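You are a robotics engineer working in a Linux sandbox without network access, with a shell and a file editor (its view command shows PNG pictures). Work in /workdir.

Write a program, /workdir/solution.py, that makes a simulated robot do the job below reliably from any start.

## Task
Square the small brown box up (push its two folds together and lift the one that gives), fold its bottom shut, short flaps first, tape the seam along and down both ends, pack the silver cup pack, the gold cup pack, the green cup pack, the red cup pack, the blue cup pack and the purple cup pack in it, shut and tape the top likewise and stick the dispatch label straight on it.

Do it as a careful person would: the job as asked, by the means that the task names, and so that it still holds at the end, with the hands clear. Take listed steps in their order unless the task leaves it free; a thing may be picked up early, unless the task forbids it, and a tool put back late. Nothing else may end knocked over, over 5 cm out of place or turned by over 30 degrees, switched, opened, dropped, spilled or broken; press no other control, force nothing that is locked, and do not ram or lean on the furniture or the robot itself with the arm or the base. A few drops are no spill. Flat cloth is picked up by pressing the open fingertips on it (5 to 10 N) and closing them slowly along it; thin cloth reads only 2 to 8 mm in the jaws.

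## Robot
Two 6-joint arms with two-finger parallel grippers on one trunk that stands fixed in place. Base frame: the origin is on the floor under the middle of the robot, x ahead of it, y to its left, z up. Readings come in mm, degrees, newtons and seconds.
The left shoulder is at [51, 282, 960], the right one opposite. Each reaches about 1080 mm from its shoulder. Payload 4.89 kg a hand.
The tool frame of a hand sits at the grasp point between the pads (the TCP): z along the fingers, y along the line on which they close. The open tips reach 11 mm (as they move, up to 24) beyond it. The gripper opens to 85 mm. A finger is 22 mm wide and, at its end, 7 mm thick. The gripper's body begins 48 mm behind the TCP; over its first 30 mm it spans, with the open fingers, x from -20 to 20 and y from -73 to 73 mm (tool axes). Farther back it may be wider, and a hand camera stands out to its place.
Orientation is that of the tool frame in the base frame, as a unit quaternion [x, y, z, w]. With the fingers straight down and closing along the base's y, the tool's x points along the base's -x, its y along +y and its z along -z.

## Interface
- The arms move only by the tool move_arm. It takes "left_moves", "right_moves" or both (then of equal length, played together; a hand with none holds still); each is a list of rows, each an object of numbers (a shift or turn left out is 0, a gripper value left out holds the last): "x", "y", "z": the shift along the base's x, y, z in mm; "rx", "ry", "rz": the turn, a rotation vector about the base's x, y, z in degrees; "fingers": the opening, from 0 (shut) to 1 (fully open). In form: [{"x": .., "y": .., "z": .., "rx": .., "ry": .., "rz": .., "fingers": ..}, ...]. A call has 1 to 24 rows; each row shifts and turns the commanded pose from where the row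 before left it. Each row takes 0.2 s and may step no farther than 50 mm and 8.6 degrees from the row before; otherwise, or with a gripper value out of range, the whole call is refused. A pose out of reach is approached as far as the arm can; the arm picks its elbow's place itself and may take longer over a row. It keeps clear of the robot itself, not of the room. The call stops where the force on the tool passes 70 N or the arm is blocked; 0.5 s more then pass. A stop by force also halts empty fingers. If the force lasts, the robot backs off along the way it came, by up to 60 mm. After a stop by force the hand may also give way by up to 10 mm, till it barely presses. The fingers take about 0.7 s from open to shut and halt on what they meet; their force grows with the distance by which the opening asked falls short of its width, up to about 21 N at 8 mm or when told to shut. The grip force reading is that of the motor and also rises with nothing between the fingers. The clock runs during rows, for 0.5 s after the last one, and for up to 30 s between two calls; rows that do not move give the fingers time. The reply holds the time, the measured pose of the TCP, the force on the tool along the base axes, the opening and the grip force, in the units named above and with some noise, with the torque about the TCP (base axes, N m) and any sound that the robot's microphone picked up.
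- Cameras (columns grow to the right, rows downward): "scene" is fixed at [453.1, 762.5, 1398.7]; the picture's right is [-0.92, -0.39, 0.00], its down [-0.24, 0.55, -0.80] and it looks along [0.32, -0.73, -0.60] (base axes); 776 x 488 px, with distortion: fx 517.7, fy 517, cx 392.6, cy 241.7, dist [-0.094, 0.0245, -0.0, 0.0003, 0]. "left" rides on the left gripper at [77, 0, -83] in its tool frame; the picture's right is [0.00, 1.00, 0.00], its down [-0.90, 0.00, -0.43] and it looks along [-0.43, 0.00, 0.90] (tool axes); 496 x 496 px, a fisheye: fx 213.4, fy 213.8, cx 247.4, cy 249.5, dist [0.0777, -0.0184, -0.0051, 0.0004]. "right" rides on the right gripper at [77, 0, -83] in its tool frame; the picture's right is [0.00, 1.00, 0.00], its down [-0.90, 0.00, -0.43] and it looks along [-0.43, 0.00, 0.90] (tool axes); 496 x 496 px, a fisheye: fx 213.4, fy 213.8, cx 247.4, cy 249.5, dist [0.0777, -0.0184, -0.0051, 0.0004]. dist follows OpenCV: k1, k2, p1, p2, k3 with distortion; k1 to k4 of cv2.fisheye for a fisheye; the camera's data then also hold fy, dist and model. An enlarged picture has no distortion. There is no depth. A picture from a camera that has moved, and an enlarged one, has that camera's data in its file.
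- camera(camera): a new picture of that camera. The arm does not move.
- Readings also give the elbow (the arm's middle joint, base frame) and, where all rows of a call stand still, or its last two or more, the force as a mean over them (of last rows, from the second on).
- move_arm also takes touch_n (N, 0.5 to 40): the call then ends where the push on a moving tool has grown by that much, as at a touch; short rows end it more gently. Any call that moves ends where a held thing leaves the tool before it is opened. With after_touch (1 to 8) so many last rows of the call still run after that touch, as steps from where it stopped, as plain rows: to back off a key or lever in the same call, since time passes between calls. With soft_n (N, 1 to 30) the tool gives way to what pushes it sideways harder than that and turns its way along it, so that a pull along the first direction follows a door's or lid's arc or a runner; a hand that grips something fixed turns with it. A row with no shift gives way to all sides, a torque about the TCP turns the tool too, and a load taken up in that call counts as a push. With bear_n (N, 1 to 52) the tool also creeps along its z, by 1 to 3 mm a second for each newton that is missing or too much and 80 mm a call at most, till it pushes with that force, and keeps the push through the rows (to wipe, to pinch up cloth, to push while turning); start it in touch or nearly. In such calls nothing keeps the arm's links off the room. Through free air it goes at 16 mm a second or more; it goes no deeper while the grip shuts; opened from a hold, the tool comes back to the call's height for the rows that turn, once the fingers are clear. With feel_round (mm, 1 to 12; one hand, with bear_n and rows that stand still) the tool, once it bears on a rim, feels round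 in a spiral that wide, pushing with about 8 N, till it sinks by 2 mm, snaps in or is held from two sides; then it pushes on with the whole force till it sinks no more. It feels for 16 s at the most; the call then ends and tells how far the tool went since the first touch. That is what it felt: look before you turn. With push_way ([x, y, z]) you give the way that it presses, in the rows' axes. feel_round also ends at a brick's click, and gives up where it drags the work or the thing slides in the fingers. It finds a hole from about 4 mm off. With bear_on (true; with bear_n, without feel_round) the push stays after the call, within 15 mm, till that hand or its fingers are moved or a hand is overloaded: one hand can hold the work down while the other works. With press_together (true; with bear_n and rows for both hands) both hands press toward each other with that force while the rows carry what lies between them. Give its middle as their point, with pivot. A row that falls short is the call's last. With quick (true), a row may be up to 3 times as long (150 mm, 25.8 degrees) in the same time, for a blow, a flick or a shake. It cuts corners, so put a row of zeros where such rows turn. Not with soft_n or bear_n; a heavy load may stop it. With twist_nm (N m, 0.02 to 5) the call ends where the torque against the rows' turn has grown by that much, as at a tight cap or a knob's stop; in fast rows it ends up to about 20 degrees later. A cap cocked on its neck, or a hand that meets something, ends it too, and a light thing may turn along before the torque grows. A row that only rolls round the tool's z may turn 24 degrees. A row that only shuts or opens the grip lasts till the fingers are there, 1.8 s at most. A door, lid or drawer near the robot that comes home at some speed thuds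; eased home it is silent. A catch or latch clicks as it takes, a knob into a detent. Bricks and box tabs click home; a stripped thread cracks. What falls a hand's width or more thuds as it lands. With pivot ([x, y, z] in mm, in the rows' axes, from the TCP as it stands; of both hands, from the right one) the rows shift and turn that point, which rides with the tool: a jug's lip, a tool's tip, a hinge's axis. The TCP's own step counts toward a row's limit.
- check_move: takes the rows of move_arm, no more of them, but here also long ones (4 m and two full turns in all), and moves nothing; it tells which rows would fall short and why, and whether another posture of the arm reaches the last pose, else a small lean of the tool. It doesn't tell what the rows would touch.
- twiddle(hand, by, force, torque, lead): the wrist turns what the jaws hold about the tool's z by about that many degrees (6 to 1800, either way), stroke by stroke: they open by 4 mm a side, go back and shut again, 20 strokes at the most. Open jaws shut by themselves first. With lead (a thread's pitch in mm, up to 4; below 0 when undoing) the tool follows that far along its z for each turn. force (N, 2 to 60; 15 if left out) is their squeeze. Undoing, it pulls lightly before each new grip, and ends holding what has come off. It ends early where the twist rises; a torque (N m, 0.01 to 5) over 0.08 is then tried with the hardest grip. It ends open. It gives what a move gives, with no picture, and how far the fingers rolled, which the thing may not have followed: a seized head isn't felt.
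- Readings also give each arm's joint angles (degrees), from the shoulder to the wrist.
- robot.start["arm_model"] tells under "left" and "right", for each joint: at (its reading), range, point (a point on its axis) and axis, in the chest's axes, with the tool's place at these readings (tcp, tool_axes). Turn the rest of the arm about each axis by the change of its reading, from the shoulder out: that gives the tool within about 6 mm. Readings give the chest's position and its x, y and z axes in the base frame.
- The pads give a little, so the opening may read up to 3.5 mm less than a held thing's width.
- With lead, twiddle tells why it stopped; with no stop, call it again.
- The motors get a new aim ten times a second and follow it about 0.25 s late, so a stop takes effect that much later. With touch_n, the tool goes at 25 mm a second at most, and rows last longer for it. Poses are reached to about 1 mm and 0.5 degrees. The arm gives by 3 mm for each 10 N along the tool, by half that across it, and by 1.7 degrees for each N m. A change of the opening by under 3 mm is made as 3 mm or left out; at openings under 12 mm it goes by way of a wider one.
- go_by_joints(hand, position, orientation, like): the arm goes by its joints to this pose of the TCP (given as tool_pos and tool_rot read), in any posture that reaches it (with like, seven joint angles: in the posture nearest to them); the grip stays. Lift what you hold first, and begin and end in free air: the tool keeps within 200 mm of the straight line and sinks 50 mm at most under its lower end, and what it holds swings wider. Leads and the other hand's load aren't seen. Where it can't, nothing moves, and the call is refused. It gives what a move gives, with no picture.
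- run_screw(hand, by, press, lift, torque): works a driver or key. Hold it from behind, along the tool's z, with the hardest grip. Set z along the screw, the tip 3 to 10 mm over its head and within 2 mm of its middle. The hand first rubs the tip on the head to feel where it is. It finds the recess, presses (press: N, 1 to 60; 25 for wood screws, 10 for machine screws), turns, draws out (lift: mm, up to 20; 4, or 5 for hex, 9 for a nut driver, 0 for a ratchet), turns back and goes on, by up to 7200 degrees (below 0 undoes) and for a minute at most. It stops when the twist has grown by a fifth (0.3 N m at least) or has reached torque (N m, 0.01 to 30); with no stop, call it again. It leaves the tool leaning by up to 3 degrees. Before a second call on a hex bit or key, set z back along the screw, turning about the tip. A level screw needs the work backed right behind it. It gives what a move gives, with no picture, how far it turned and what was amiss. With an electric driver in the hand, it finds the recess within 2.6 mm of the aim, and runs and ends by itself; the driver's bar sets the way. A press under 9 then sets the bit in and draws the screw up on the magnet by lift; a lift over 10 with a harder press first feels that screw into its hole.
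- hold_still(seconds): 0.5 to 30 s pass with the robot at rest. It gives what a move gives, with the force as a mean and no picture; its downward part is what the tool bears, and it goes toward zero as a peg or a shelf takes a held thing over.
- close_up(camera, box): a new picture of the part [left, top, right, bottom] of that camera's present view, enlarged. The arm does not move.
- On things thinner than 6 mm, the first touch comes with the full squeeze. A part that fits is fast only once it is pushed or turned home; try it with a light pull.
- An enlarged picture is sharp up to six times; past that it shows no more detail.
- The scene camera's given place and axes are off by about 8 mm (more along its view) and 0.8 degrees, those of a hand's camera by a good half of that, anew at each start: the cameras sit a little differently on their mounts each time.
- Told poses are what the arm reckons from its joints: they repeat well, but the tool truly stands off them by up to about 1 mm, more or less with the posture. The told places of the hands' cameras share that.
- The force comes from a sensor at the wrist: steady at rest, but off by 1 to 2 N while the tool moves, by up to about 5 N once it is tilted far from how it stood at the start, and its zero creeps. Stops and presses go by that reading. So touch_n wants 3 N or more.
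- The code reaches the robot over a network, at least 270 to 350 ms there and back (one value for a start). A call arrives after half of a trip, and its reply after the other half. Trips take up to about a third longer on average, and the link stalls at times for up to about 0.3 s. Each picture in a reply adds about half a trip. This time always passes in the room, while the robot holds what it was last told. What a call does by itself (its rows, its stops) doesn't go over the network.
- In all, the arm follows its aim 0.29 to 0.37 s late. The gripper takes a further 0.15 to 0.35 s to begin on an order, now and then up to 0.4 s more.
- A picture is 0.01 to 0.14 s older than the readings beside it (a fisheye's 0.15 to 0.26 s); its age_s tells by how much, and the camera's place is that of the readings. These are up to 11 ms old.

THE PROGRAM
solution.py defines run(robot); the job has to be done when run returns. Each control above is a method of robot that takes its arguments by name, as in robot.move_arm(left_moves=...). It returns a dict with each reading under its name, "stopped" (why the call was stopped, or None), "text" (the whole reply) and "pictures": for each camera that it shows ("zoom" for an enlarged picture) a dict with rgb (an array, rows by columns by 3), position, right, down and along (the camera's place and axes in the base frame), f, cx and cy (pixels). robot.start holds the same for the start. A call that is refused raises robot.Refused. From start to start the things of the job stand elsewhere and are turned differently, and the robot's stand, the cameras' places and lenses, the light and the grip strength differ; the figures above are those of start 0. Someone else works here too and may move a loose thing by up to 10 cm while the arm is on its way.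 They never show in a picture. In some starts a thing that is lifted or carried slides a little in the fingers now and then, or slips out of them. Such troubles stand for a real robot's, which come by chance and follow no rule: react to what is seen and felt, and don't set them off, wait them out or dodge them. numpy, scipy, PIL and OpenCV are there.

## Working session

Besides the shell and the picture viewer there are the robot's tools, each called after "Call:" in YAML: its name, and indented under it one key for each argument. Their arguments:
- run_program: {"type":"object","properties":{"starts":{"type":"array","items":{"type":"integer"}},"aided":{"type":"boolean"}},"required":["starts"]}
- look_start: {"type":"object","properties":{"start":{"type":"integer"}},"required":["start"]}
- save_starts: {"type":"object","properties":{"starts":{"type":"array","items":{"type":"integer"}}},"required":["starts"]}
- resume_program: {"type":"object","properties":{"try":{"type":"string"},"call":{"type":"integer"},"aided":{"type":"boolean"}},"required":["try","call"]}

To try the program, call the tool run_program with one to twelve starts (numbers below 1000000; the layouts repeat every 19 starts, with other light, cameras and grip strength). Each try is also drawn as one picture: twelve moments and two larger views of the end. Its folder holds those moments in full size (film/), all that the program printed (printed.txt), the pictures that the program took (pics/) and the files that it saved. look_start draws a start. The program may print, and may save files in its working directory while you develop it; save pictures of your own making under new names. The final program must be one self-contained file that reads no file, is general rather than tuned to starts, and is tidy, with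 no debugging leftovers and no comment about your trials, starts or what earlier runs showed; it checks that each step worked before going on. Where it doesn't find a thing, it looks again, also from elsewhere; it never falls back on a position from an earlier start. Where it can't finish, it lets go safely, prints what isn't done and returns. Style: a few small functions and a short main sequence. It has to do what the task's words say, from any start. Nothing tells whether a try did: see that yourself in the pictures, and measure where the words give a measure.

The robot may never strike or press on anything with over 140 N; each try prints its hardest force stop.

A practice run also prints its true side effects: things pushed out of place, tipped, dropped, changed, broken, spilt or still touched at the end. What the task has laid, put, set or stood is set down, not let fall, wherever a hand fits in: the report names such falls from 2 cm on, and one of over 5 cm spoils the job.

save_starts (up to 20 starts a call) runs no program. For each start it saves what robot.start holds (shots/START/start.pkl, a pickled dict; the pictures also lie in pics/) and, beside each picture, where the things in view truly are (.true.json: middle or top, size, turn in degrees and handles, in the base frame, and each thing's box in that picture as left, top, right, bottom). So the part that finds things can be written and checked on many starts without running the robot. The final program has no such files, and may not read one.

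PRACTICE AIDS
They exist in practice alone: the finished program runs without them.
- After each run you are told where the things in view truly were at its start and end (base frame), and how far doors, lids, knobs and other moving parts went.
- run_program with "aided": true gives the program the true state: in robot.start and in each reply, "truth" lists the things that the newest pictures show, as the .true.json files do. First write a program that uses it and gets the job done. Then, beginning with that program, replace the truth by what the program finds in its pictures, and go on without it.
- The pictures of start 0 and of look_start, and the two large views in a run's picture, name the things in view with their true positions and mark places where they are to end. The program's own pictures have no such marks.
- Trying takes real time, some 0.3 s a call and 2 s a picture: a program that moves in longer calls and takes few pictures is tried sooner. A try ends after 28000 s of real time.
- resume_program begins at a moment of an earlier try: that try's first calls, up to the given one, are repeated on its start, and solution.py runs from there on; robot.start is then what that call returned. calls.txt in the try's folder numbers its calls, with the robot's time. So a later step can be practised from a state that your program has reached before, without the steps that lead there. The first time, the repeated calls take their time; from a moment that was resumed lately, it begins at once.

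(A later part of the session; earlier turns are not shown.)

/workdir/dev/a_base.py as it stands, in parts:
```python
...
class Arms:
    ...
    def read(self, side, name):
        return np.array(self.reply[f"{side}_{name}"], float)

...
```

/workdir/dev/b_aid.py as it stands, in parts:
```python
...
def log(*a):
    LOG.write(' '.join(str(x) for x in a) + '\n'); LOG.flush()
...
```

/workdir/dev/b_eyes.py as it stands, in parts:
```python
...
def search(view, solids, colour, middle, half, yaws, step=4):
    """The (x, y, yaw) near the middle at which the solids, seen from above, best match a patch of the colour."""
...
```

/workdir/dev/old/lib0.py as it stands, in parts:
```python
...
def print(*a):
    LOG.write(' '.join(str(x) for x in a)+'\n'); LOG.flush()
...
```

```bash
cd /workdir/dev; cat b_eyes.py c_find.py
```

```text
# ---------------------------------------------------------------- seeing

CARD_TINT = vec(0.17, -0.38)


class View:
    """A hand camera's picture. Its tint is the logarithm of red and of blue over green."""

    def __init__(self, picture, side, mount, cast):
        self.picture, self.side, self.mount = picture, side, mount
        logs = np.log(cv2.GaussianBlur(np.asarray(picture["rgb"], np.float32), (0, 0), 0.7) + 8)
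        self.light = logs.mean(2)
        self.tint = logs[..., ::2] - logs[..., 1:2] - cast.astype(np.float32)
        rows, columns = np.indices(self.light.shape)
        self.clear = (np.hypot(rows - picture["cy"], columns - picture["cx"]) < 240) & (rows < 385)

    def channel(self, colour):
        """Above zero where the picture has that colour."""
        red, blue = self.tint[..., 0], self.tint[..., 1]
        if colour == "white":
            return (self.light - np.maximum(cv2.dilate(self.light, np.ones((31, 31))), 4.7) + 0.3) / 2
        return {"brown": red - blue - 0.38, "red": red + blue / 2 - 0.35}[colour]

    def local(self, points, mount=None):
        """From the base frame to the camera's, with the error of its mount (shift, turn) taken out."""
        mount = self.mount if mount is None else mount
        told = np.array([self.picture[k] for k in ("right", "down", "along")])
        return ((points - self.picture["position"]) @ told.T - mount[:3]) @ Rotation.from_rotvec(mount[3:], degrees=True).as_matrix()

    def pixels(self, local):
        p, off = self.picture, np.hypot(local[..., 0], local[..., 1]) + 1e-9
        angle = np.arctan2(off, local[..., 2])
        scale = angle * np.polyval([*p["dist"][::-1], 1], angle ** 2) / off
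        return local[..., :2] * scale[..., None] * vec(p["f"], p["fy"]) + vec(p["cx"], p["cy"])

    def sample(self, image, pixels):
        """The image at these pixels; NaN where the camera does not see."""
        image = np.where(self.clear.reshape(*self.clear.shape, *[1] * (image.ndim - 2)), image, np.nan)
        return cv2.remap(image.astype(np.float32), pixels.astype(np.float32), None, cv2.INTER_LINEAR, borderValue=[np.nan] * 4)

    def outline(self, corners):
        """Points round the outline of a convex solid, as blends of its corners, with the outward ways in the picture."""
        flat = corners @ axes(corners.mean(0), X)
        ring = cv2.convexHull((flat[:, :2] / flat[:, 2:]).astype(np.float32), returnPoints=False)[:, 0]
        ends, blends, onward = np.eye(len(corners)), [], []
        for a, b in zip(ring, np.roll(ring, -1)):
            count = max(1, int(np.linalg.norm(self.pixels(corners[a]) - self.pixels(corners[b])) / 4))
            mixes = [(count - i - 0.5) * ends[a] + (i + 0.5) * ends[b] for i in range(count)] / np.linalg.norm(corners, axis=1)
            blends += list(mixes / mixes.sum(1, keepdims=True))
            onward += [unit(corners[b] - corners[a])] * count
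        points = np.array(blends) @ corners
        along = unit(self.pixels(points + onward) - self.pixels(points))
        return np.array(blends), np.column_stack([along[:, 1], -along[:, 0]])

    def border(self, corners, colour, reach):
        """Where the colour ends within reach (pixels) of the outline, and how much of the outline is in view."""
        blends, outward = self.outline(corners)
        start, offsets = self.pixels(blends @ corners), np.arange(-reach - 3, reach + 3.1, 0.5)
        lines = self.sample(self.channel(colour), start[:, None] + offsets[:, None] * outward[:, None])
        inside = np.clip(0.5 + 8 * lines, 0, 1)
        fall = np.nan_to_num((lines[:, 4:-8] - lines[:, 8:-4]) * inside[:, :-12] * (1 - inside[:, 12:]))
        fall = np.maximum(fall, 0) * (1 - 0.5 * (offsets[6:-6] / reach) ** 2)
        peak = np.maximum(fall - 0.7 * fall.max(1, keepdims=True), 1e-9)
        peak *= abs(offsets[6:-6] - offsets[6:-6][fall.argmax(1), None]) < 2
        offset, found = peak @ offsets[6:-6] / peak.sum(1), fall.max(1) > 0.04
        seen = np.isfinite(lines[:, len(offsets) // 2]).sum()
        return blends[found], (start + offset[:, None] * outward)[found], outward[found], seen


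def fit(views, model, start, spread, colour, reaches=(30, 20, 12, 6, 3, 3)):
    """Varies the values till the solids of model(view, values) fill the colour's patch in all views.

    Gives the values and the share of the outline that lies on the patch's border."""
    start, spread, values = vec(*start), vec(*spread), vec(*start)
    for reach in reaches:
        borders = [[v.border(solid, colour, reach) for solid in model(v, values)] for v in views]

        def misses(trial):
            return np.concatenate([((v.pixels(blends @ solid) - pixels) * outward).sum(1)
                                   for v, found in zip(views, borders)
                                   for solid, (blends, pixels, outward, _) in zip(model(v, trial), found)])

        def costs(trial):
            miss = misses(trial) / (reach / 4)
            return np.r_[np.sign(miss) * np.sqrt(np.log1p(miss ** 2)) / 2, (trial - start) / spread]

        values = least_squares(costs, values, x_scale=spread, max_nfev=15).x
    seen = sum(border[3] for found in borders for border in found)
    return values, (abs(misses(values)) < 2).sum() / max(seen, 30)


def level_grid(middle, half, step):
    """Points on the level plane through the middle: x grows with the column, y with the row."""
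    xs, ys = np.meshgrid(*[np.arange(-h, h + 1, step) for h in half])
    return middle + np.dstack([xs, ys, 0 * xs])


def placed(solid, x, y, z, yaw):
    return solid @ turn(UP, yaw).T + vec(x, y, z)


def search(view, solids, colour, middle, half, yaws, step=4):
    """The (x, y, yaw) near the middle at which the solids, seen from above, best match a patch of the colour."""
    size = int(np.abs(np.vstack(solids)[:, :2]).max() * 1.25 / step) + 6
    grid = level_grid(middle + np.vstack(solids)[:, 2].max() * UP, np.add(half, size * step), step)
    patch = view.sample(view.channel(colour), view.pixels(view.local(grid)))
    patch, best = np.nan_to_num(np.clip(8 * patch, -1, 1)), []
    for yaw in yaws:
        shape = np.zeros((2 * size + 1, 2 * size + 1), np.float32)
        for solid in solids:
            cv2.fillConvexPoly(shape, cv2.convexHull(np.int32(placed(solid, 0, 0, 0, yaw)[:, :2] / step + size + 0.5)), 1)
        band = cv2.dilate(shape, np.ones((9, 9))) - shape
        match = cv2.matchTemplate(patch, shape / shape.sum() - band / band.sum(), cv2.TM_CCORR)
        row, column = np.unravel_index(match.argmax(), match.shape)
        best.append((match.max(), *grid[row + size, column + size, :2], yaw))
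    return max(best)[1:]


def locate(views, solids, colour, guess, half, swing, least=0.6):
    """The place of a thing that lies within half (x, y) and swing (yaw) of the guess, or None."""
    z = guess.origin[2]
    rough = search(views[0], solids, colour, guess.origin, half, guess.yaw + np.arange(-swing, swing + 1, 5))
    (x, y, yaw), share = fit(views, lambda v, q: [v.local(placed(s, q[0], q[1], z, q[2])) for s in solids],
                             rough, (50, 50, 20), colour, (12, 6, 3, 3))
    log("   locate", colour, vec(x, y, yaw), round(share, 2))  # dev
    return Place(x, y, z, yaw) if share > least else None


def block(us, ns, zs):
    return np.array([(u, n, z) for u in us for n in ns for z in zs], float)


def rounded_block(low, high, radius):
    insets = [(0, 1, 1), (1, 0, 1), (1, 1, 0), (0.3, 0.3, 1), (0.3, 1, 0.3), (1, 0.3, 0.3)]
    return np.vstack([block(*zip(low + radius * vec(*inset), high - radius * vec(*inset))) for inset in insets])


FLAT_BOX = np.vstack([block([-218], [-141.5, 141.5], [0, 14]), block([218], [-141.5, 141.5], [0, 4])])
HANDLE = rounded_block(vec(-59, -10.7, -18), vec(72.5, 10.7, 15), 5)
HUB = np.array([vec(130.3, 26.8, 23) + 36.7 * heading(a) for a in range(0, 360, 15)])
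LABEL = block([-59.5, 59.5], [-46.5, 46.5], [-2])


def lying_shape(wall_angle):
    bottom = block([-HALF_LONG - 2, HALF_LONG + 2], [-141, 141], [0])
    return np.vstack([bottom, bottom + vec(-180 * cos(wall_angle), 0, 180 * sin(wall_angle) + 2 * CARD)])


def standing_shape(height):
    return block([-HALF_LONG - 2, HALF_LONG + 2], [-HALF_WIDE - CARD, HALF_WIDE + CARD], [0, height])


def locate_box(views, shape, guess, size):
    """The place of the box with this shape near the guess, and the size that fits it, or (None, None)."""
    for shift in (0, 0), (70, 0), (-70, 0), (0, 70), (0, -70):
        start = (*(guess.origin[:2] + shift), guess.yaw, size)
        (x, y, yaw, seen), share = fit(views, lambda v, q: [v.local(placed(shape(q[3]), q[0], q[1], TABLE, q[2]))],
                                       start, (50, 50, 20, 30), "brown")
        log("   box", shape.__name__, vec(x, y, yaw, seen), round(share, 2))  # dev
        if share > 0.5:
            return Place(x, y, guess.origin[2], yaw), seen
    return None, None


CUP_TINTS = {"silver": (-0.09, -0.12), "gold": (0.07, -0.44), "green": (-0.33, -0.37),
             "red": (0.36, -0.16), "blue": (-0.21, 0.15), "purple": (0.10, 0.19)}
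RIM_HIGH = 63
# A cup pack's outline from above, as (x, y, azimuth that it faces there): standing, and lying with its rim toward x.
STANDING = [(25 * cos(a), 25 * sin(a), a) for a in range(0, 360, 10)]
LYING = ([(x, y, 90) for x in range(-18, 31, 6) for y in (-26, 26)] + [(34, y, 0) for y in range(-18, 19, 9)]
         + [(-34, y, 0) for y in (-10, 0, 10)] + [(-28, 21, 130), (-25, 23.5, 130), (-28, -21, 50), (-25, -23.5, 50)])


def edges_on(view, grid):
    """For every ten degrees of azimuth, how clearly the points of a level 1 mm grid lie on an edge that faces there."""
    top = view.sample(np.dstack([3 * view.tint, view.light]), view.pixels(view.local(grid)))
    slopes = [np.nan_to_num(cv2.Sobel(cv2.GaussianBlur(top, (0, 0), 1), -1, *way) / 8) for way in ((1, 0), (0, 1))]
    steep = [np.linalg.norm(float(cos(a)) * slopes[0] + float(sin(a)) * slopes[1], axis=2) for a in range(0, 180, 10)]
    return [np.tanh((steep[i] - steep[i - 9]) / 0.05) for i in range(18)]


def outline_shown(edges, outline, yaw=0):
    """How much of the outline shows round each point of the grid."""
    offsets = placed(np.array(outline), 0, 0, yaw, yaw)
    return np.mean([cv2.warpAffine(edges[round(way / 10) % 18], np.array([[1, 0, -x], [0, 1, -y]]), edges[0].shape[::-1])
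                    for x, y, way in offsets], 0)


def peak(scores, grid):
    return scores.max(), grid[np.unravel_index(scores.argmax(), scores.shape)]


def rim_shown(view, foot, within):
    """How well a pack is seen to stand within so many mm of the foot."""
    grid = level_grid(foot + RIM_HIGH * UP, (30 + within, 30 + within), 1)
    return outline_shown(edges_on(view, grid), STANDING)[30:-30, 30:-30].max()


def agreed(scores):
    """What the two best views say, give or take 3 mm."""
    return np.sort([cv2.dilate(score, np.ones((7, 7))) + score / 99 for score in scores], 0)[-2:].mean(0)


def tints_on(view, grid):
    """The mean tint within 22 mm of the points of a level 1 mm grid."""
    disc = cv2.circle(np.zeros((45, 45), np.float32), (22, 22), 22, 1, -1)
    return cv2.filter2D(np.nan_to_num(view.sample(view.tint, view.pixels(view.local(grid)))), -1, disc / disc.sum())


def locate_cups(views, colours, middle=vec(800, -130, TABLE), half=(270, 230)):
    """The feet of those upright cup packs that stand on the middle's level, within half (x, y) of it."""
    grid, feet = level_grid(middle + RIM_HIGH * UP, np.add(half, 30), 1), {}
    rims, tints = [outline_shown(edges_on(v, grid), STANDING) for v in views], [tints_on(v, grid) for v in views]
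    for colour in colours:
        score, top = peak(agreed(rims - 3 * np.linalg.norm(np.subtract(tints, CUP_TINTS[colour]), axis=3)), grid)
        log("   cup", colour, top, round(score, 2))  # dev
        if score > 0.52:
            feet[colour] = top - RIM_HIGH * UP
    return feet


class Stray(Place):
    """The middle of a pack that has fallen. It lies with its rim toward the yaw, or stands on either end."""

    def __init__(self, x, y, floor, yaw, lies, score=1):
        super().__init__(x, y, floor + (CUP_WIDE if lies else CUP_HIGH) / 2, yaw)
        self.lies, self.score = lies, score


def locate_strays(views, bench, middle, half):
    """What looks like fallen packs of any colour near the middle, in the box or beside it, where there is room for one.

    The straight edges of card look like those of a lying pack, so card's colour counts against that."""
    found, floor = [], bench.floor(middle)
    for lies, outline, height in ((True, LYING, CUP_WIDE / 2), (False, STANDING, RIM_HIGH - 4)):
        grid = level_grid(vec(*middle[:2], floor + height), np.add(half, 40), 1)
        edges, free = [edges_on(view, grid) for view in views], bench.room(grid, bench.in_box(middle)) > 16
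        card = lies * np.maximum(0, np.min([tints_on(view, grid) @ (1, -1) for view in views], 0) - 0.4)
        for yaw in range(0, 360, 10) if lies else [0]:
            score, (x, y, _) = peak((agreed([outline_shown(e, outline, yaw) for e in edges]) - 2 * card) * free, grid)
            found.append(Stray(x, y, floor, yaw, lies, score))
    return found


# ---------------------------------------------------------------- finding the things

FLAT_AREA, GUN_AREA, LABEL_AREA = Place(750, 200, TABLE, 90), Place(720, 590, TABLE + 29, -10), Place(1000, -120, TABLE + 75, 0)
GUN_LOOKS = [facing(vec(*at), vec(790, 570, TABLE), camera)
             for *at, camera in ((690, 560, 1040, 180), (650, 660, 1080, 200), (720, 460, 1080, 150))]
LABEL_LOOKS = [facing(vec(*at), LABEL_AREA.origin, camera)
               for *at, camera in ((830, -140, 1000, 180), (780, -220, 1040, 220), (780, -60, 1040, 160))]
CUP_LOOKS = [facing(vec(*at), vec(x, -150, TABLE), camera)
             for *at, x, camera in ((700, -160, 1030, 760, 200), (820, -170, 1020, 900, 180), (740, -200, 1030, 790, 270))]
FLAT_LOOKS = {side: [facing(vec(*at), FLAT_AREA.origin, camera) for *at, camera in looks] for side, looks in (
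    ("left", ((740, 300, 1030, 90), (680, 260, 1030, 180), (760, 220, 1030, 270))),
    ("right", ((660, -20, 1020, 120), (620, 20, 1020, 210), (640, 80, 1020, 300))))}


def look_from(arms, side, poses):
    for pose in poses:
        arms.move(**{side: [pose]})
        yield arms.views(side)[0]


def calibrate(arms):
    """Sees the flat box from all round with each hand, and so learns how the cameras sit and how they tint."""
    for _ in range(3):
        arms.home(*HANDS)
        views = list(look_from(arms, "right", FLAT_LOOKS["right"]))
        arms.home("right")
        views += look_from(arms, "left", FLAT_LOOKS["left"])
        arms.home("left")
        rough = search(views[4], [FLAT_BOX], "brown", FLAT_AREA.origin, (170, 220), range(50, 131, 5))
        found, share = fit(views, lambda v, q: [v.local(placed(FLAT_BOX, q[0], q[1], TABLE, q[2]),
                                                        q[3:9] if v.side == "left" else q[9:])],
                           (*rough, *[0] * 12), (100, 100, 30) + (4, 4, 4, 0.4, 0.4, 0.4) * 2, "brown")
        log("   calibrated", found, round(share, 2))  # dev
        if share > 0.75:
            break
    require(share > 0.75, "the flat box is not to be seen")
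    card = level_grid(vec(*found[:2], TABLE + 8), (110, 110), 10)
    for side, mount, own in (("left", found[3:9], views[3:]), ("right", found[9:], views[:3])):
        arms.mount[side] = mount
        arms.cast[side] = np.nanmedian([v.sample(v.tint, v.pixels(v.local(card))) for v in own], (0, 1, 2)) - CARD_TINT


def find_thing(arms, side, looks, name, *how):
    for view in look_from(arms, side, looks):
        place = locate([view], *how)
        if place:
            return place
    raise Trouble(f"the {name} is not to be seen")


def find_flat_box(arms):
    return find_thing(arms, "left", [FLAT_LOOKS["left"][1], HOME["left"]], "flat box",
                      [FLAT_BOX], "brown", FLAT_AREA, (170, 220), 40)


def find_gun(arms):
    return find_thing(arms, "left", GUN_LOOKS, "tape gun", [HANDLE, HUB], "red", GUN_AREA, (200, 220), 60)


def find_label(arms):
    return find_thing(arms, "right", LABEL_LOOKS, "label", [LABEL], "white", LABEL_AREA, (130, 170), 50)


def find_box(arms, shape, guess, size, sides=HANDS):
    """Looks from the hands' waiting places and, failing that, from farther off."""
    for back in (0, 70):
        arms.home(*sides, back=back)
        box, seen = locate_box(arms.views(*sides), shape, guess, size)
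        truth(arms, "box")  # dev
        if box:
            break
    return box, seen


def find_standing_box(arms, guess, top, trouble, sides=HANDS):
    """The box, which has to reach up to top above its flaps' hinges."""
    height = guess.origin[2] - TABLE + top
    box, seen = find_box(arms, standing_shape, guess, height, sides)
    require(box and abs(seen - height) < 12, trouble)
    return box


class Bench:
    """Where the things are."""

    def __init__(self, arms):
        calibrate(arms)
        self.gun, self.label = find_gun(arms), find_label(arms)
        self.box, self.wall_angle, self.cups, self.packed, self.strays = None, None, {}, {}, []
        self.look_at_cups(arms)

    def look_at_cups(self, arms):
        """Someone may have moved one since the last look."""
        for height in (0, 50):
            seen = locate_cups(list(look_from(arms, "right", [raised(pose, height) for pose in CUP_LOOKS])), CUP_TINTS)
            self.cups.update(seen)
            if len(seen) == len(CUP_TINTS):
                break
        arms.home("right")

    def things(self):
        """Discs that cover the tape gun, the label's feeder and the cup packs."""
        gun = [(u, 0, 18) for u in (-45, -15, 15, 45)] + [(80, 10, 30), (129, 25, 58), (190, -15, 30), (235, -32, 18)]
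        feeder = [(u, n, 38) for u in (-3, 57) for n in (-30, 30)]
        cups = [(*foot[:2], CUP_WIDE / 2) for foot in (*self.cups.values(), *self.packed.values())]
        strays = [stray.discs([(-8, 0, 27), (12, 0, 29)]) for stray in self.strays]
        return np.vstack([self.gun.discs(gun), self.label.discs(feeder), *cups, *strays])

    def in_box(self, point):
        return self.box.outside(HALF_LONG, HALF_WIDE, point) < 0

    def floor(self, point):
        return BOX_FLOOR if self.in_box(point) else TABLE

    def room(self, points, in_box=False):
        """The level room round points in the open box or beside it."""
        walls = self.box.outside(HALF_LONG + 2, HALF_WIDE + 2, points) * (-1 if in_box else 1) - 2
        things = np.min([np.linalg.norm(points[..., :2] - (x, y), axis=-1) - radius for x, y, radius in self.things()], 0)
        heights = points[..., 2] - TABLE
        return np.minimum(np.where(heights < WALL + FLAP + 10, walls, 99), np.where(heights < CUP_HIGH + 10, things, 99))

    def room_for_box(self, x, y, z, yaw, margin):
        """That place, or as far to the left of it as the cup packs make it necessary."""
        places = [Place(x, y + shift, z, yaw) for shift in range(0, 61, 5)]
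        return max(places, key=lambda place: min(margin, place.gap(HALF_LONG + CARD, HALF_WIDE + CARD, self.things())))
```

```bash
cd /workdir; ls -d tries/* 2>/dev/null | tail -30; ls; cat dev/py dev/last.sh dev/steps.sh dev/pic.py dev/b_aid.py dev/build.py dev/exp.py; cat dev/old/inject2.py
```

```text
__pycache__
dev
pics
runs
shots
solution.py
start0
#!/bin/bash
PYTHONPATH=/workdir/dev:$PYTHONPATH exec python3 "$@"
#!/bin/bash
cd /workdir/runs; ls -d [0-9]* | tail -1 | sed 's|^|/workdir/runs/|'
#!/bin/bash
# steps.sh RUN : calls per step
for d in /workdir/runs/$1_*; do echo "$(basename $d) $(grep '== STEP' $d/log.txt | sed 's/.*#\([0-9]*\) .*/\1/' | awk '{printf "%4d",$1-p; p=$1}') $(grep TROUBLE $d/log.txt) $(head -c 150 $d/printed.txt)"; done
#!/usr/bin/env python3
"""pic.py RUN call... -> paths of the pictures of these calls"""
import sys,glob,os
def pics(run):
    d=glob.glob(f'/workdir/runs/{run}*')[0]
    calls=[int(l.split()[0]) for l in open(d+'/calls.txt') if l.split()[-1] in('camera','close_up')]
    fs=sorted((f for f in glob.glob(d+'/pics/*.png') if not os.path.basename(f).startswith('000')),key=lambda f:int(os.path.basename(f).split('_')[0]))
    return dict(zip(calls[-len(fs):],fs))
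if __name__=='__main__':
    P=pics(sys.argv[1]); print(*([P[int(c)] for c in sys.argv[2:]] or [f'{k}:{os.path.basename(v)}' for k,v in P.items()]))


import json, pickle, base64
from PIL import Image
LOG = open('log.txt', 'w')
np.set_printoptions(precision=1, suppress=True, linewidth=200)
RESUME = None
STOP_AT = None
def log(*a):
    LOG.write(' '.join(str(x) for x in a) + '\n'); LOG.flush()
def note(arms, tag, hs=HANDS):
    L = arms.reply
    log(tag, '#%d t=%.0f' % (arms.robot.n, L['time_s']), *[('| %s e%s F%s w%.1f' % (h[0], arms.pose(h)[0] - arms.aim[h][0], L[h + '_contact_force'], L[h + '_gripper_width'])).replace(', ', ',') for h in hs])
def truth(arms, key, cam=None):
    if cam: arms.robot.camera(camera=cam)
    T = arms.robot.T
    if not T: return
    if key == 'box':
        t = T.get('small brown box inside', {}); u = T.get('small brown box', {})
        log('     T#%d' % arms.robot.n, ' '.join('%s=%.0f' % (''.join(w[0] for w in n.split()[3:]), t['now']) for n, t in sorted(T.items()) if 'now' in t), '| in', t.get('top'), t.get('yaw'), '| front', u.get('centre'), u.get('yaw'), u.get('tilt'))
    else:
        for n, t in T.items():
            if key in n and (key != 'red' or 'cup' in n): log('     T#%d' % arms.robot.n, n, *[t[k] for k in ('centre', 'yaw', 'tilt', 'handles') if k in t])
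def snap(arms, name, *cams, keys=()):
    for c in cams or ('scene',): arms.robot.camera(camera=c)
    log('   snap', name, '#%d' % arms.robot.n)
    for k in keys or (name,): truth(arms, k)
def true_seat(arms):
    t = arms.robot.T.get('red tape gun')
    if not t or 'handles' not in t: return None
    p, R, _ = arms.pose('left'); G = R @ GRASP[1].T; o = p - G @ GRASP[0]
    h, c = (np.array(t['handles'][0]) - o) @ G, (np.array(t['centre']) - o) @ G
    return 'h%s c%s swing %.1f' % (h, c - (93.5, 17.5, 0), np.degrees(np.arctan2(c[2] - h[2], c[0] - h[0])))
def true_sag(arms):
    p = arms.pose('right')[0]; c = [(np.array(t['centre']) + (0, 0, 20) - p, t['tilt']) for n, t in arms.robot.T.items() if 'cup pack' in n]
    return '%s t%s' % min(c, key=lambda a: np.linalg.norm(a[0])) if c else None
class Tap:
    """logs stops and sounds of every call"""
    def __init__(s, r): s.r = r; s.start = r.start; s.Refused = r.Refused; s.n = 0; s.T = {}; s.last = ''
    def __getattr__(s, n):
        def f(**k):
            r = getattr(s.r, n)(**k); s.n += 1
            if n in ('camera', 'close_up'):
                if s.last != 'camera': s.T = {}
                s.T.update({t['name']: t for t in r.get('truth', []) or []})
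            s.last = n
            extra = [l[:150] for l in r.get('text', '').split('\n') if l and not l.startswith(('time_s', 'left', 'right', 'chest', 'stop'))] if n not in ('camera', 'close_up') else []
            if r.get('stopped'): extra.append(r['stopped'][:90])
            if extra: log('   ! #%d' % s.n, n, r.get('time_s'), *extra)
            return r
        return f
def begin(arms, bench, todo):
    P = lambda p: p and (*p.origin.tolist(), float(p.yaw))
    state = dict(mount=arms.mount, cast=arms.cast, aim=arms.aim, step=len(STEPS) - len(todo), n=arms.robot.n, cups=bench.cups, wall_angle=bench.wall_angle,
                 **{k: P(getattr(bench, k)) for k in ('gun', 'label', 'box')})
    pickle.dump(state, open('state%d.pkl' % state['step'], 'wb'))
    log('== STEP', state['step'], todo[0][0], '#%d' % arms.robot.n, 't=%.0f' % arms.reply['time_s'])
    if state['step'] == STOP_AT: raise SystemExit
def resumed(arms, todo):
    if not RESUME: return None
    s = pickle.loads(base64.b64decode(RESUME)); bench = Bench.__new__(Bench)
    arms.mount, arms.cast, arms.aim, arms.robot.n = s['mount'], s['cast'], s['aim'], s['n']
    bench.cups, bench.wall_angle, bench.packed, bench.strays = s['cups'], s['wall_angle'], {}, []
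    for k in ('gun', 'label', 'box'): setattr(bench, k, s[k] and Place(*s[k]))
    del todo[:s['step']]
    return bench
"""build.py [final] [resume=RUN:STEP] [stop=STEP]"""
import sys,re,base64,pickle,glob,os
os.chdir('/workdir/dev'); A=dict((a.split('=')+[''])[:2] for a in sys.argv[1:])
F=['a_base.py','b_aid.py','b_eyes.py','c_find.py','d_steps.py','e_main.py']
if 'final' in A:
    F.remove('b_aid.py'); out=[]
    for l in ''.join(open(f).read() for f in F).split('\n'):
        if '# dev: ' in l: out.append(re.match(' *',l)[0]+l.split('# dev: ')[1])
        elif not l.endswith('# dev'): out.append(l)
    s='\n'.join(out)
else:
    s=''.join(open(f).read() for f in F)
    if 'resume' in A:
        r,k=A['resume'].split(':'); d=glob.glob(f'/workdir/runs/{r}*')[0]; b=open(f'{d}/state{k}.pkl','rb').read()
        s=s.replace('RESUME = None','RESUME = %r'%base64.b64encode(b).decode()); print('resume',os.path.basename(d),'call',pickle.loads(b)['n'])
    if 'stop' in A: s=s.replace('STOP_AT = None','STOP_AT = '+A['stop']).replace("raise SystemExit","raise Trouble('stop')")
open(A.get('out','/workdir/solution.py'),'w').write(s); compile(s,'s','exec'); print(len(s.split('\n')),'lines')
"""exp.py RUN STEP file : solution.py = dev build + file (which defines go(arms, bench)); for resume_program at any call"""
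import sys,subprocess
subprocess.run(['python3','/workdir/dev/build.py',f'resume={sys.argv[1]}:{sys.argv[2]}'])
s=open('/workdir/solution.py').read()+'\nKEEP=%d\n'%(len(sys.argv)>4)+open(sys.argv[3]).read()+'''
def run(robot):
    arms = Arms(robot); arms.robot = Tap(robot); aim = dict(arms.aim)
    bench = resumed(arms, list(STEPS)); arms.aim = arms.aim if KEEP else aim; arms.robot.n = 0
    try: go(arms, bench)
    except Trouble as t: log("TROUBLE", t)
'''
open('/workdir/solution.py','w').write(s)

import random
_move = Arms.move; LEFT = [2]
def seed(arms):
    if not hasattr(arms, 'seeded'): arms.seeded = 1; random.seed(int(arms.reply['time_s'] * 10))
def move(self, step=40, swing=8, touch=None, lost=None, **ways):
    if lost and LEFT[0] and step == 45 and 'right' in ways:
        seed(self)
        if random.random() < .3:
            LEFT[0] -= 1; rows = [s['right'] for s in self._steps(ways, step, swing)]; k = random.randrange(3, len(rows) - 1)
            log('INJECT', step, 'row', k, 'of', len(rows), rows[k][0])
            _move(self, step + 1, swing + .3, right=[r if i < k - 1 else opened(r, .72) for i, r in enumerate(rows[:k + 2])])
            self.rest(); return True
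    return _move(self, step, swing, touch, lost, **ways)
Arms.move = move
def drop_gun(arms, bench):
    seed(arms); box = bench.box
    for _ in range(4):
        gun = grasp_gun(arms)
        arms.move(left=[gun_tipped(gun, GRASP, angle) for angle in (7, 20, 38, 55, 72)], step=10, swing=4)
        over = [roller_at(box, GRASP, *stop) for stop in ((-20, 70, 90, 230), (-100, 85, 100, 90))]
        rows = [s['left'] for s in arms._steps({'left': [gun_tipped(gun, GRASP, 72, 70), *over]}, 25, 5)]; k = random.randrange(2, len(rows) - 6)
        log('GUNDROP row', k, 'of', len(rows), rows[k][0], 'from', gun.origin, gun.yaw)
        arms.move(26, 5.3, left=[r if i < k - 1 else opened(r, .5) for i, r in enumerate(rows[:k + 2])]); arms.rest(2)
        arms.home('left'); truth(arms, 'gun', 'scene')
        for v in look_from(arms, 'left', GUN_LOOKS): truth(arms, 'gun')
        t = arms.robot.T.get('red tape gun'); log('LANDED', t)
        if not t or t['tilt'] > 10: break
    raise Trouble('test over')
STEPS = STEPS[:7] + (('drop gun', drop_gun),)
```

```bash
cd /workdir/runs; ls -d 05[345]*; ls 055_start95 | head -20; ls 055_start95/pics | wc -l; sed -n '/STEP 5/,$p' 055_start95/log.txt | cut -c1-190 | grep -v "   cup \|locate\|box standing" | head -90
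```

```text
053_start65
053_start66
053_start67
053_start68
053_start69
053_start70
053_start71
053_start72
053_start73
053_start74
053_start75
053_start76
054_start77
054_start78
054_start79
054_start80
054_start81
054_start82
054_start83
054_start84
054_start85
054_start86
054_start87
054_start88
055_start100
055_start89
055_start90
055_start91
055_start92
055_start93
055_start94
055_start95
055_start96
055_start97
055_start98
055_start99
calls.txt
film
film.png
log.txt
pics
printed.txt
solution.py
state0.pkl
state1.pkl
state2.pkl
state3.pkl
state4.pkl
state5.pkl
164
== STEP 5 pack the cup packs #215 t=483
     T#219 silver cup pack [686.0, -85.0, 774.0] 174.0 0
     T#222 silver cup pack [686.0, -85.0, 774.0] 174.0 0
   ! #224 move_arm 500.8 stopped in row 1 (right hand): the held thing left the tool; the commanded pose is now the
cup, way (325, 10) #225 t=502 | r e[-0.2 -0.5 -0.1] F[-0.3,-1.4,1.4] w48.8
   low way (30, 185, 20) 7.5
   sag 0 0.96 true [-0.4 -0.9 -0.1] t0
set #231 t=517 | r e[-0.6  0.5  0.7] F[-0.3,-0.9,1.3] w48.8
   stands 1.0 [ -0.3  -0.4 -51.8] t1
     T#240 gold cup pack [975.0, -240.0, 774.0] 172.0 0
     T#243 gold cup pack [975.0, -240.0, 774.0] 172.0 0
cup, way (225, 10) #246 t=543 | r e[ 0.  -0.5  0.1] F[1.3,0.0,1.0] w48.8
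   low way (30, 185, 95) 2.5
   sag 0 0.94 true [ 0.3 -0.1  0.1] t0
   ! #251 move_arm 556.0 heard: thud stopped in row 7 (right hand): the held thing left the tool; the commanded pose is now the
   sag 4 0.56 true [ -35.9   79.2 -208.2] t1
set #255 t=564 | r e[0.1 0.1 0.1] F[0.6,-0.3,-0.3] w47.6
   stands 0.17 [-27.9 -51.5 -52.4] t1
     T#264 bbf=90 btf=1 bw=89 ftf=0 lbf=91 ltf=0 lw=91 rtf=-0 | in None None | front [712.0, 222.0, 792.0] 0.0 90
   stock ['silver'] ['red', 'blue', 'purple']
     T#277 gold cup pack [730.0, -137.0, 766.0] 1.0 90
     T#277 green cup pack [881.0, -166.0, 765.0] 67.0 90
     T#277 red cup pack [664.0, -228.0, 774.0] -95.0 0
     T#277 blue cup pack [747.0, -213.0, 774.0] -81.0 0
     T#277 purple cup pack [826.0, -190.0, 774.0] -65.0 0
   stray [ 728. -135.  766.] 0.94 -> [ 730. -134.  766.] 90 True 0.91
     T#280 gold cup pack [730.0, -137.0, 766.0] 1.0 90
     T#280 green cup pack [881.0, -166.0, 765.0] 67.0 90
     T#280 red cup pack [664.0, -228.0, 774.0] -95.0 0
     T#280 blue cup pack [747.0, -213.0, 774.0] -81.0 0
     T#280 purple cup pack [826.0, -190.0, 774.0] -65.0 0
   stray [ 889. -165.  766.] 0.56 -> [ 882. -166.  766.] 340 True 0.89
     T#283 gold cup pack [730.0, -137.0, 766.0] 1.0 90
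     T#283 green cup pack [881.0, -166.0, 765.0] 67.0 90
     T#283 red cup pack [664.0, -228.0, 774.0] -95.0 0
     T#283 blue cup pack [747.0, -213.0, 774.0] -81.0 0
     T#283 purple cup pack [826.0, -190.0, 774.0] -65.0 0
     T#287 red cup pack [664.0, -228.0, 774.0] -95.0 0
     T#290 red cup pack [664.0, -228.0, 774.0] -95.0 0
cup, way (235, 10) #293 t=636 | r e[-0.3  0.4  0.5] F[0.9,0.5,-0.1] w49.1
   low way (30, 155, 95) 3.5
   ! #294 move_arm 637.1 stopped in row 1 (right hand): the held thing left the tool; the commanded pose is now the
   sag 0 0.82 true [ 1.1  0.2 -0.6] t0
   sag 0 0.93 true [ 0.7  1.  -0.4] t0
INJECT 45 row 7 of 14 [ 723.1  139.  1006. ]
     T#306 btf=1 bw=89 ftf=0 lbf=90 ltf=0 lw=91 rtf=0 | in None None | front [713.0, 222.0, 792.0] 0.0 90
   stock [] ['blue', 'purple']
     T#319 gold cup pack [730.0, -137.0, 766.0] 1.0 90
     T#319 green cup pack [881.0, -166.0, 765.0] 67.0 90
     T#319 red cup pack [802.0, 72.0, 773.0] -100.0 90
     T#319 blue cup pack [747.0, -213.0, 774.0] -81.0 0
     T#319 purple cup pack [826.0, -190.0, 774.0] -65.0 0
   stray [ 728. -135.  766.] 0.95 -> [ 729. -134.  766.] 90 True 0.89
     T#322 gold cup pack [730.0, -137.0, 766.0] 1.0 90
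     T#322 green cup pack [881.0, -166.0, 765.0] 67.0 90
     T#322 red cup pack [802.0, 72.0, 773.0] -100.0 90
     T#322 blue cup pack [747.0, -213.0, 774.0] -81.0 0
     T#322 purple cup pack [826.0, -190.0, 774.0] -65.0 0
   stray [693.1 183.2 772. ] 0.93 -> [693.1 181.2 772. ] 100 True 1.0
     T#325 silver cup pack [694.0, 181.0, 769.0] -169.0 90
     T#325 gold cup pack [730.0, -137.0, 766.0] 1.0 90
     T#325 green cup pack [881.0, -166.0, 765.0] 67.0 90
     T#325 red cup pack [802.0, 72.0, 773.0] -100.0 90
     T#325 blue cup pack [747.0, -213.0, 774.0] -81.0 0
     T#325 purple cup pack [826.0, -190.0, 774.0] -65.0 0
   stray [798.1  74.2 772. ] 0.86 -> [803.1  72.2 772. ] 350 True 0.9
     T#328 silver cup pack [694.0, 181.0, 769.0] -169.0 90
     T#328 gold cup pack [730.0, -137.0, 766.0] 1.0 90
     T#328 green cup pack [881.0, -166.0, 765.0] 67.0 90
     T#328 red cup pack [802.0, 72.0, 773.0] -100.0 90
     T#328 blue cup pack [747.0, -213.0, 774.0] -81.0 0
     T#328 purple cup pack [826.0, -190.0, 774.0] -65.0 0
   stray [ 888. -165.  766.] 0.57 -> [ 882. -166.  766.] 340 True 0.84
     T#331 gold cup pack [730.0, -137.0, 766.0] 1.0 90
     T#331 green cup pack [881.0, -166.0, 765.0] 67.0 90
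     T#331 red cup pack [802.0, 72.0, 773.0] -100.0 90
     T#331 blue cup pack [747.0, -213.0, 774.0] -81.0 0
     T#331 purple cup pack [826.0, -190.0, 774.0] -65.0 0
   way (280, 10, -5, 52.0) 12.0
stray gripped, force 2.7 #337 t=728 | r e[0.3 0.  0.7] F[0.4,-1.2,0.7] w48.5
   ! #341 move_arm 741.7 stopped in row 6 (right hand): the force on the tool changed by as much as was asked; the 
     T#347 btf=1 bw=89 ftf=-1 lbf=90 ltf=0 lw=91 rtf=0 | in None None | front [713.0, 223.0, 792.0] 0.0 90
   stock [] ['blue', 'purple']
     T#360 silver cup pack [662.0, -202.0, 765.0] -10.0 90
     T#360 gold cup pack [730.0, -137.0, 766.0] 1.0 90
     T#360 green cup pack [881.0, -166.0, 765.0] 67.0 90
     T#360 red cup pack [802.0, 73.0, 773.0] -101.0 90
     T#360 blue cup pack [747.0, -213.0, 774.0] -81.0 0
     T#360 purple cup pack [826.0, -190.0, 774.0] -65.0 0
   stray [ 728. -135.  766.] 0.95 -> [ 730. -134.  766.] 90 True 0.9
```

```bash
cd /workdir/runs; for s in 90 91; do echo == $s; sed -n '/STEP 5/,$p' 055_start$s/log.txt | cut -c1-170 | grep -v "   cup \|locate\|box standing\|T#\|low way" | head -42; done
```

```text
== 90
== STEP 5 pack the cup packs #218 t=486
cup, way (325, 10) #228 t=505 | r e[0.4 0.3 0.2] F[0.5,0.5,-0.3] w48.9
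   sag 0 0.98 true [ 1.3 -0.2  0.2] t0
INJECT 45 row 7 of 16 [ 703.9   15.4 1006. ]
   ! #233 move_arm 514.5 heard: thud
   stock [] ['gold', 'green', 'red', 'blue', 'purple']
   stray [635. -34. 766.] 0.74 -> [637. -35. 766.] 180 True 0.83
   ! #263 move_arm 578.5 stopped in row 1 (right hand): the held thing left the tool; the commanded pose is now the
cup, way (325, 10) #264 t=580 | r e[ 0.  -0.4  0.2] F[0.1,0.1,-0.9] w48.9
   sag 4 0.89 true [-0.2 -0.3 -0.3] t0
set #270 t=594 | r e[-0.1  0.   1.1] F[0.0,0.5,-0.1] w48.9
   stands 0.99 [  0.9  -0.4 -52.5] t0
cup, way (265, 10) #285 t=620 | r e[0.2 0.  0.1] F[-0.9,0.2,0.1] w48.3
   sag 0 0.9 true [-0.3 -1.9 -0.1] t0
   ! #291 move_arm 632.4 stopped in row 3 (right hand): the force on the tool changed by as much as was asked; the 
set #291 t=632 | r e[0. 0. 0.] F[-0.6,0.4,-1.6] w48.3
   stands 1.0 [  1.6  -0.4 -53.5] t0
cup, way (95, 10) #306 t=658 | r e[-0.5 -0.1  0.6] F[0.2,0.1,-0.1] w49.1
   sag 0 0.72 true [-0.6 -2.5 -0.6] t0
set #312 t=674 | r e[0.9 0.3 1.4] F[-0.4,-0.3,1.5] w49.1
   stands 0.95 [  0.   -2.1 -52.2] t0
cup, way (325, 10) #327 t=700 | r e[0.1 0.  0.5] F[-0.1,0.3,-0.1] w48.9
   sag 0 0.97 true [ 0.6  0.  -1.2] t0
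   ! #333 move_arm 715.6 stopped in row 11 (right hand): the force on the tool changed by as much as was asked; the
set #333 t=716 | r e[0. 0. 0.] F[0.0,-0.2,-0.8] w48.9
   stands 0.99 [  0.7  -0.5 -48.3] t0
   ! #347 move_arm 740.7 stopped in row 1 (right hand): the held thing left the tool; the commanded pose is now the
cup, way (265, 10) #348 t=742 | r e[-0.4 -0.3 -0.5] F[0.0,0.3,0.2] w48.3
   sag 0 0.8 true [0.  0.2 0.2] t0
   ! #354 move_arm 758.0 stopped in row 11 (right hand): the force on the tool changed by as much as was asked; the
set #354 t=758 | r e[0. 0. 0.] F[-0.7,0.1,-0.4] w48.3
   stands 0.95 [ -1.5   0.5 -48.4] t0
   stock ['gold', 'green', 'red', 'blue', 'purple'] []
   stray [636. -38. 766.] 0.77 -> [636. -35. 766.] 180 True 0.84
   way (180, 0, -10, 52.0) 15.0
stray gripped, force 3.6 #385 t=824 | r e[0.3 0.3 0.3] F[-0.4,0.0,1.4] w48.9
   ! #389 move_arm 835.9 stopped in row 8 (right hand): the force on the tool changed by as much as was asked; the 
stray gripped, force 3.3 #397 t=856 | r e[-0.7  0.6  0.2] F[-1.6,0.6,0.2] w48.1
   ! #400 move_arm 863.5 stopped in row 7 (right hand): the force on the tool changed by as much as was asked; the 
   stock ['gold', 'green', 'red', 'blue', 'purple'] ['silver']
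cup, way (95, 10) #429 t=917 | r e[-0.2 -0.7  0.2] F[0.5,-0.4,0.2] w49.1
   sag 0 0.8 true [-0.1 -0.8 -0.4] t0
== 91
== STEP 5 pack the cup packs #218 t=473
cup, way (325, 10) #228 t=493 | r e[-0.1 -0.4  0.2] F[-0.1,-1.1,1.1] w49.5
   sag 0 0.96 true [-0.7 -0.4 -0.2] t0
set #234 t=508 | r e[0.2 0.7 1.3] F[0.0,-0.9,2.6] w49.5
   stands 1.0 [ -0.8  -0.3 -52.8] t0
cup, way (265, 10) #249 t=533 | r e[-0.3 -0.4  0.9] F[-0.2,-0.9,1.3] w49.5
   sag 0 0.83 true [ 0.4  1.4 -1.2] t0
INJECT 45 row 10 of 16 [ 717.6  179.6 1006. ]
   ! #254 move_arm 542.3 heard: thud
   stock ['silver'] ['green', 'red', 'blue', 'purple']
   stray [764.4 185.7 772. ] 0.87 -> [758.4 179.7 772. ] 40 True 0.96
   way (220, 20, -15, 52.0) 2.1
   ! #279 move_arm 600.7 the right forearm leant on something, up to 41 N hardest press of base, trunk or arm so far: 41 N
   ! #280 move_arm 602.5 the right forearm leant on something, up to 42 N hardest press of base, trunk or arm so far: 42 N
   ! #281 hold_still 603.9 the right forearm leant on something, up to 40 N hardest press of base, trunk or arm so far: 42 N
stray gripped, force 3.6 #281 t=604 | r e[ 2.7  0.2 10. ] F[-1.6,-1.5,1.6] w49.1
   ! #282 move_arm 608.2 the right forearm leant on something, up to 40 N hardest press of base, trunk or arm so far: 42 N
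   ! #283 move_arm 612.3 hardest press of base, trunk or arm so far: 42 N
   ! #284 move_arm 614.3 hardest press of base, trunk or arm so far: 42 N
   ! #285 move_arm 616.1 hardest press of base, trunk or arm so far: 42 N stopped in row 5 (right hand): the force on the tool changed by as much as was asked; the 
   ! #286 move_arm 617.6 hardest press of base, trunk or arm so far: 42 N
   ! #287 hold_still 619.1 hardest press of base, trunk or arm so far: 42 N
   ! #288 move_arm 620.8 hardest press of base, trunk or arm so far: 42 N
   ! #289 move_arm 625.5 hardest press of base, trunk or arm so far: 42 N
   ! #290 hold_still 626.9 hardest press of base, trunk or arm so far: 42 N
   ! #292 move_arm 631.0 hardest press of base, trunk or arm so far: 42 N
   ! #293 hold_still 632.5 hardest press of base, trunk or arm so far: 42 N
   ! #295 move_arm 636.8 hardest press of base, trunk or arm so far: 42 N
   ! #296 hold_still 638.1 hardest press of base, trunk or arm so far: 42 N
   ! #298 move_arm 640.2 hardest press of base, trunk or arm so far: 42 N
   ! #299 hold_still 641.6 hardest press of base, trunk or arm so far: 42 N
   ! #301 move_arm 645.5 hardest press of base, trunk or arm so far: 42 N
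   ! #302 hold_still 647.0 hardest press of base, trunk or arm so far: 42 N
   ! #304 move_arm 650.6 hardest press of base, trunk or arm so far: 42 N
   stock ['silver'] ['green', 'red', 'blue', 'purple']
   ! #305 move_arm 659.2 hardest press of base, trunk or arm so far: 42 N
   ! #306 hold_still 660.7 hardest press of base, trunk or arm so far: 42 N
   stray [ 759. -136.  766.] 0.94 -> [ 760. -137.  766.] 260 True 0.91
   ! #308 move_arm 665.5 hardest press of base, trunk or arm so far: 42 N
   ! #309 move_arm 668.1 hardest press of base, trunk or arm so far: 42 N
   ! #310 hold_still 669.4 hardest press of base, trunk or arm so far: 42 N
   ! #312 move_arm 671.4 hardest press of base, trunk or arm so far: 42 N
```

```bash
cd /workdir/runs; cat 05[135]_*/log.txt | grep "^   sag" | awk '{gsub(/[\[\]]/," "); d=sqrt($5*$5+$6*$6+($7+$2)*($7+$2)); print (d<20?"held":"gone"), $3}' | sort | awk '{a[$1]=a[$1]" "$2} END{for(k in a){n=split(a[k],b," "); printf "%s n=%d: ",k,n; for(i=1;i<=n;i++) if(i<=12||i>n-12) printf "%s ",b[i]; print ""}}'; grep -l "heard: thud.*left the tool" 05*/log.txt 04*/log.txt | tr '\n' ' '; echo; grep -h -B1 -A2 "heard: thud.*left the tool" 05[135]*/log.txt | cut -c1-120 | grep -v "   cup "
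```

```text
gone n=8: 0.34 0.35 0.35 0.36 0.37 0.53 0.56 0.68 
held n=206: 0.39 0.45 0.68 0.69 0.7 0.7 0.71 0.72 0.76 0.76 0.77 0.77 0.97 0.98 0.98 0.98 0.98 0.98 0.98 0.98 0.98 0.98 0.99 1.0 
051_start61/log.txt 053_start70/log.txt 055_start95/log.txt 041_start27/log.txt 041_start29/log.txt 
   sag 0 0.92 true [-0.4 -0.4 -0.4] t0
   ! #343 move_arm 721.4 heard: thud stopped in row 7 (right hand): the held thing left the tool; the commanded pose is 
   sag 0 0.36 true [ 121.6  104.9 -211.5] t180
--
   sag 0 0.9 true [ 0.3 -2.8  0.1] t0
   ! #278 move_arm 577.2 heard: thud stopped in row 12 (right hand): the held thing left the tool; the commanded pose is
   sag 20 0.53 true [ -29.7   52.2 -206.8] t1
--
   sag 0 0.94 true [ 0.3 -0.1  0.1] t0
   ! #251 move_arm 556.0 heard: thud stopped in row 7 (right hand): the held thing left the tool; the commanded pose is 
   sag 4 0.56 true [ -35.9   79.2 -208.2] t1
set #255 t=564 | r e[0.1 0.1 0.1] F[0.6,-0.3,-0.3] w47.6
```

```bash
cd /workdir/runs; sed -n '/#429 t=917/,$p' 055_start90/log.txt | cut -c1-150 | grep -v "   cup \|locate\|box standing\|low way" | head -30; echo; sed -n '/#312 hold\|#312 move/,$p' 055_start91/log.txt | cut -c1-150 | grep -v "   cup \|locate\|box standing\|low way\|hardest press.*42 N$" | grep -v "T#.*\(blue\|purple\|red\)" | head -50
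```

```text
cup, way (95, 10) #429 t=917 | r e[-0.2 -0.7  0.2] F[0.5,-0.4,0.2] w49.1
   sag 0 0.8 true [-0.1 -0.8 -0.4] t0
INJECT 45 row 11 of 16 [655.6  88.3 970.7]
     T#439 bbf=90 btf=1 bw=91 ftf=-2 lbf=90 ltf=0 lw=89 rtf=0 | in None None | front [710.0, 226.0, 792.0] 0.0 90
   stock ['gold', 'green', 'red', 'blue', 'purple'] []
     T#452 red cup pack [723.0, 85.0, 778.0] -165.0 0
     T#452 purple cup pack [655.0, 188.0, 781.0] 16.0 0
   stray [657.8  98.8 780. ] 0.94 -> [658.8  99.8 780. ] 0 False 0.98
     T#455 silver cup pack [658.0, 98.0, 781.0] -125.0 0
     T#455 gold cup pack [694.0, 140.0, 778.0] 36.0 0
     T#455 green cup pack [724.0, 187.0, 778.0] 106.0 0
     T#455 red cup pack [723.0, 85.0, 778.0] -165.0 0
     T#455 blue cup pack [625.0, 142.0, 781.0] 33.0 0
     T#455 purple cup pack [655.0, 188.0, 781.0] 16.0 0
   way (105, 0, 0, 52.0) -10.4
TROUBLE the hand has no room at a fallen cup pack
     T#457 bbf=90 btf=1 bw=91 ftf=-2 ltf=0 rtf=0 rw=89 | in [709.0, 134.0, 748.0] 0.0 | front [710.0, 226.0, 792.0] 0.0 90

     T#314 green cup pack [901.0, -189.0, 774.0] -62.0 0
cup, way (265, 10) #317 t=679 | r e[ 0.3 -0.3 -0.2] F[-0.5,-0.5,1.0] w49.1
   sag 0 0.92 true [ 0.1 -0.3  0.3] t0
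   ! #323 move_arm 691.6 hardest press of base, trunk or arm so far: 42 N stopped in row 3 (right hand): the force on the tool changed by as much as w
set #323 t=692 | r e[0. 0. 0.] F[-1.6,-1.0,6.8] w49.1
   stands 1.0 [  2.4   6.  -49.1] t0
cup, way (165, 10) #338 t=715 | r e[0.1 0.5 0.3] F[-0.4,-0.8,1.2] w49.1
   sag 0 0.87 true [ 0.3 -2.2 -0.1] t0
set #344 t=730 | r e[-0.   0.7  1. ] F[-0.5,-0.8,2.2] w49.1
   stands 0.94 [ -0.4  -2.1 -52.4] t0
cup, way (325, 10) #359 t=756 | r e[ 0.4 -0.4  0.3] F[-0.3,-1.1,1.9] w49.5
   sag 0 0.97 true [-1.6 -0.7 -0.6] t0
INJECT 45 row 10 of 16 [ 626.3  134.3 1006. ]
     T#369 btf=1 bw=91 ftf=1 lbf=90 ltf=1 lw=89 rtf=0 | in None None | front [709.0, 222.0, 792.0] -1.0 90
   stock ['silver', 'green', 'red'] ['purple']
     T#382 silver cup pack [694.0, 133.0, 778.0] 137.0 0
     T#382 gold cup pack [759.0, -137.0, 766.0] 175.0 90
     T#382 green cup pack [723.0, 189.0, 778.0] -51.0 0
   stray [ 759. -135.  766.] 0.95 -> [ 760. -137.  766.] 260 True 0.91
     T#385 silver cup pack [694.0, 133.0, 778.0] 137.0 0
     T#385 gold cup pack [759.0, -137.0, 766.0] 175.0 90
     T#385 green cup pack [723.0, 189.0, 778.0] -51.0 0
   stray [666.1  75.6 772. ] 0.8 -> [664.1  78.6 772. ] 280 True 0.96
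     T#388 silver cup pack [694.0, 133.0, 778.0] 137.0 0
     T#388 gold cup pack [759.0, -137.0, 766.0] 175.0 90
     T#388 green cup pack [723.0, 189.0, 778.0] -51.0 0
   way (100, 10, -10, 52.0) -11.9
TROUBLE the hand has no room at a fallen cup pack
     T#390 bbf=90 btf=1 bw=91 ftf=1 ltf=1 rtf=0 rw=89 | in [708.0, 130.0, 748.0] -1.0 | front [709.0, 222.0, 792.0] -1.0 90
```

```bash
cd /workdir/runs; cat > /tmp/sets.py <<'E'
import glob,re,collections
for f in sorted(glob.glob('05[1-5]_*/log.txt')):
    L=open(f).read().split('\n'); out=[]
    for i,l in enumerate(L):
        if l.startswith('set #'):
            n=l.split()[1]; m=re.search(r'stopped in row (\d+).*force on the',L[i-1]) if n+' ' in L[i-1] else None
            F=re.search(r'F\[(.*?)\]',l)[1].split(',')[2]
            out.append((m[1] if m else '-')+('(%s)'%F if m and int(m[1])<9 else ''))
    print(f[:11],' '.join(out))
E
python3 /tmp/sets.py
```

```text
051_start27 - - - 13 - 11
051_start29 - 2(0.5) - 11 11 11
051_start54 - - - 11 11 11
051_start55 - - - 11 11 11
051_start57 - - - - - 11
051_start58 - - - 11 11 11
051_start59 - - - - 11 11
051_start60 - - - - - -
051_start61 - - - - - 11
051_start62 - - - - 11 11
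051_start63 - - - - 11 11
051_start64 - - 14 - 16 11
052_start57 
053_start65 - - - 11
053_start66 - - - 11 -
053_start67 - -
053_start68 - 3(-0.2) - 11
053_start69 - - - 13 11 11
053_start70 - - -
053_start71 - -
053_start72 
053_start73 - 15 - 13 - -
053_start74 - - - 11 11 11
053_start75 - - -
053_start76 
055_start10 -
055_start89 -
055_start90 - 3(-1.6) - 11 11
055_start91 - 3(6.8) -
055_start92 - - - 11 - 11
055_start93 - - - 11 11 11
055_start94 - - - - 11 -
055_start95 - -
055_start96 15 - - - 11
055_start97 - - 3(-0.7) 13 11 11
055_start98 - 3(7.1) -
055_start99 - - -
```

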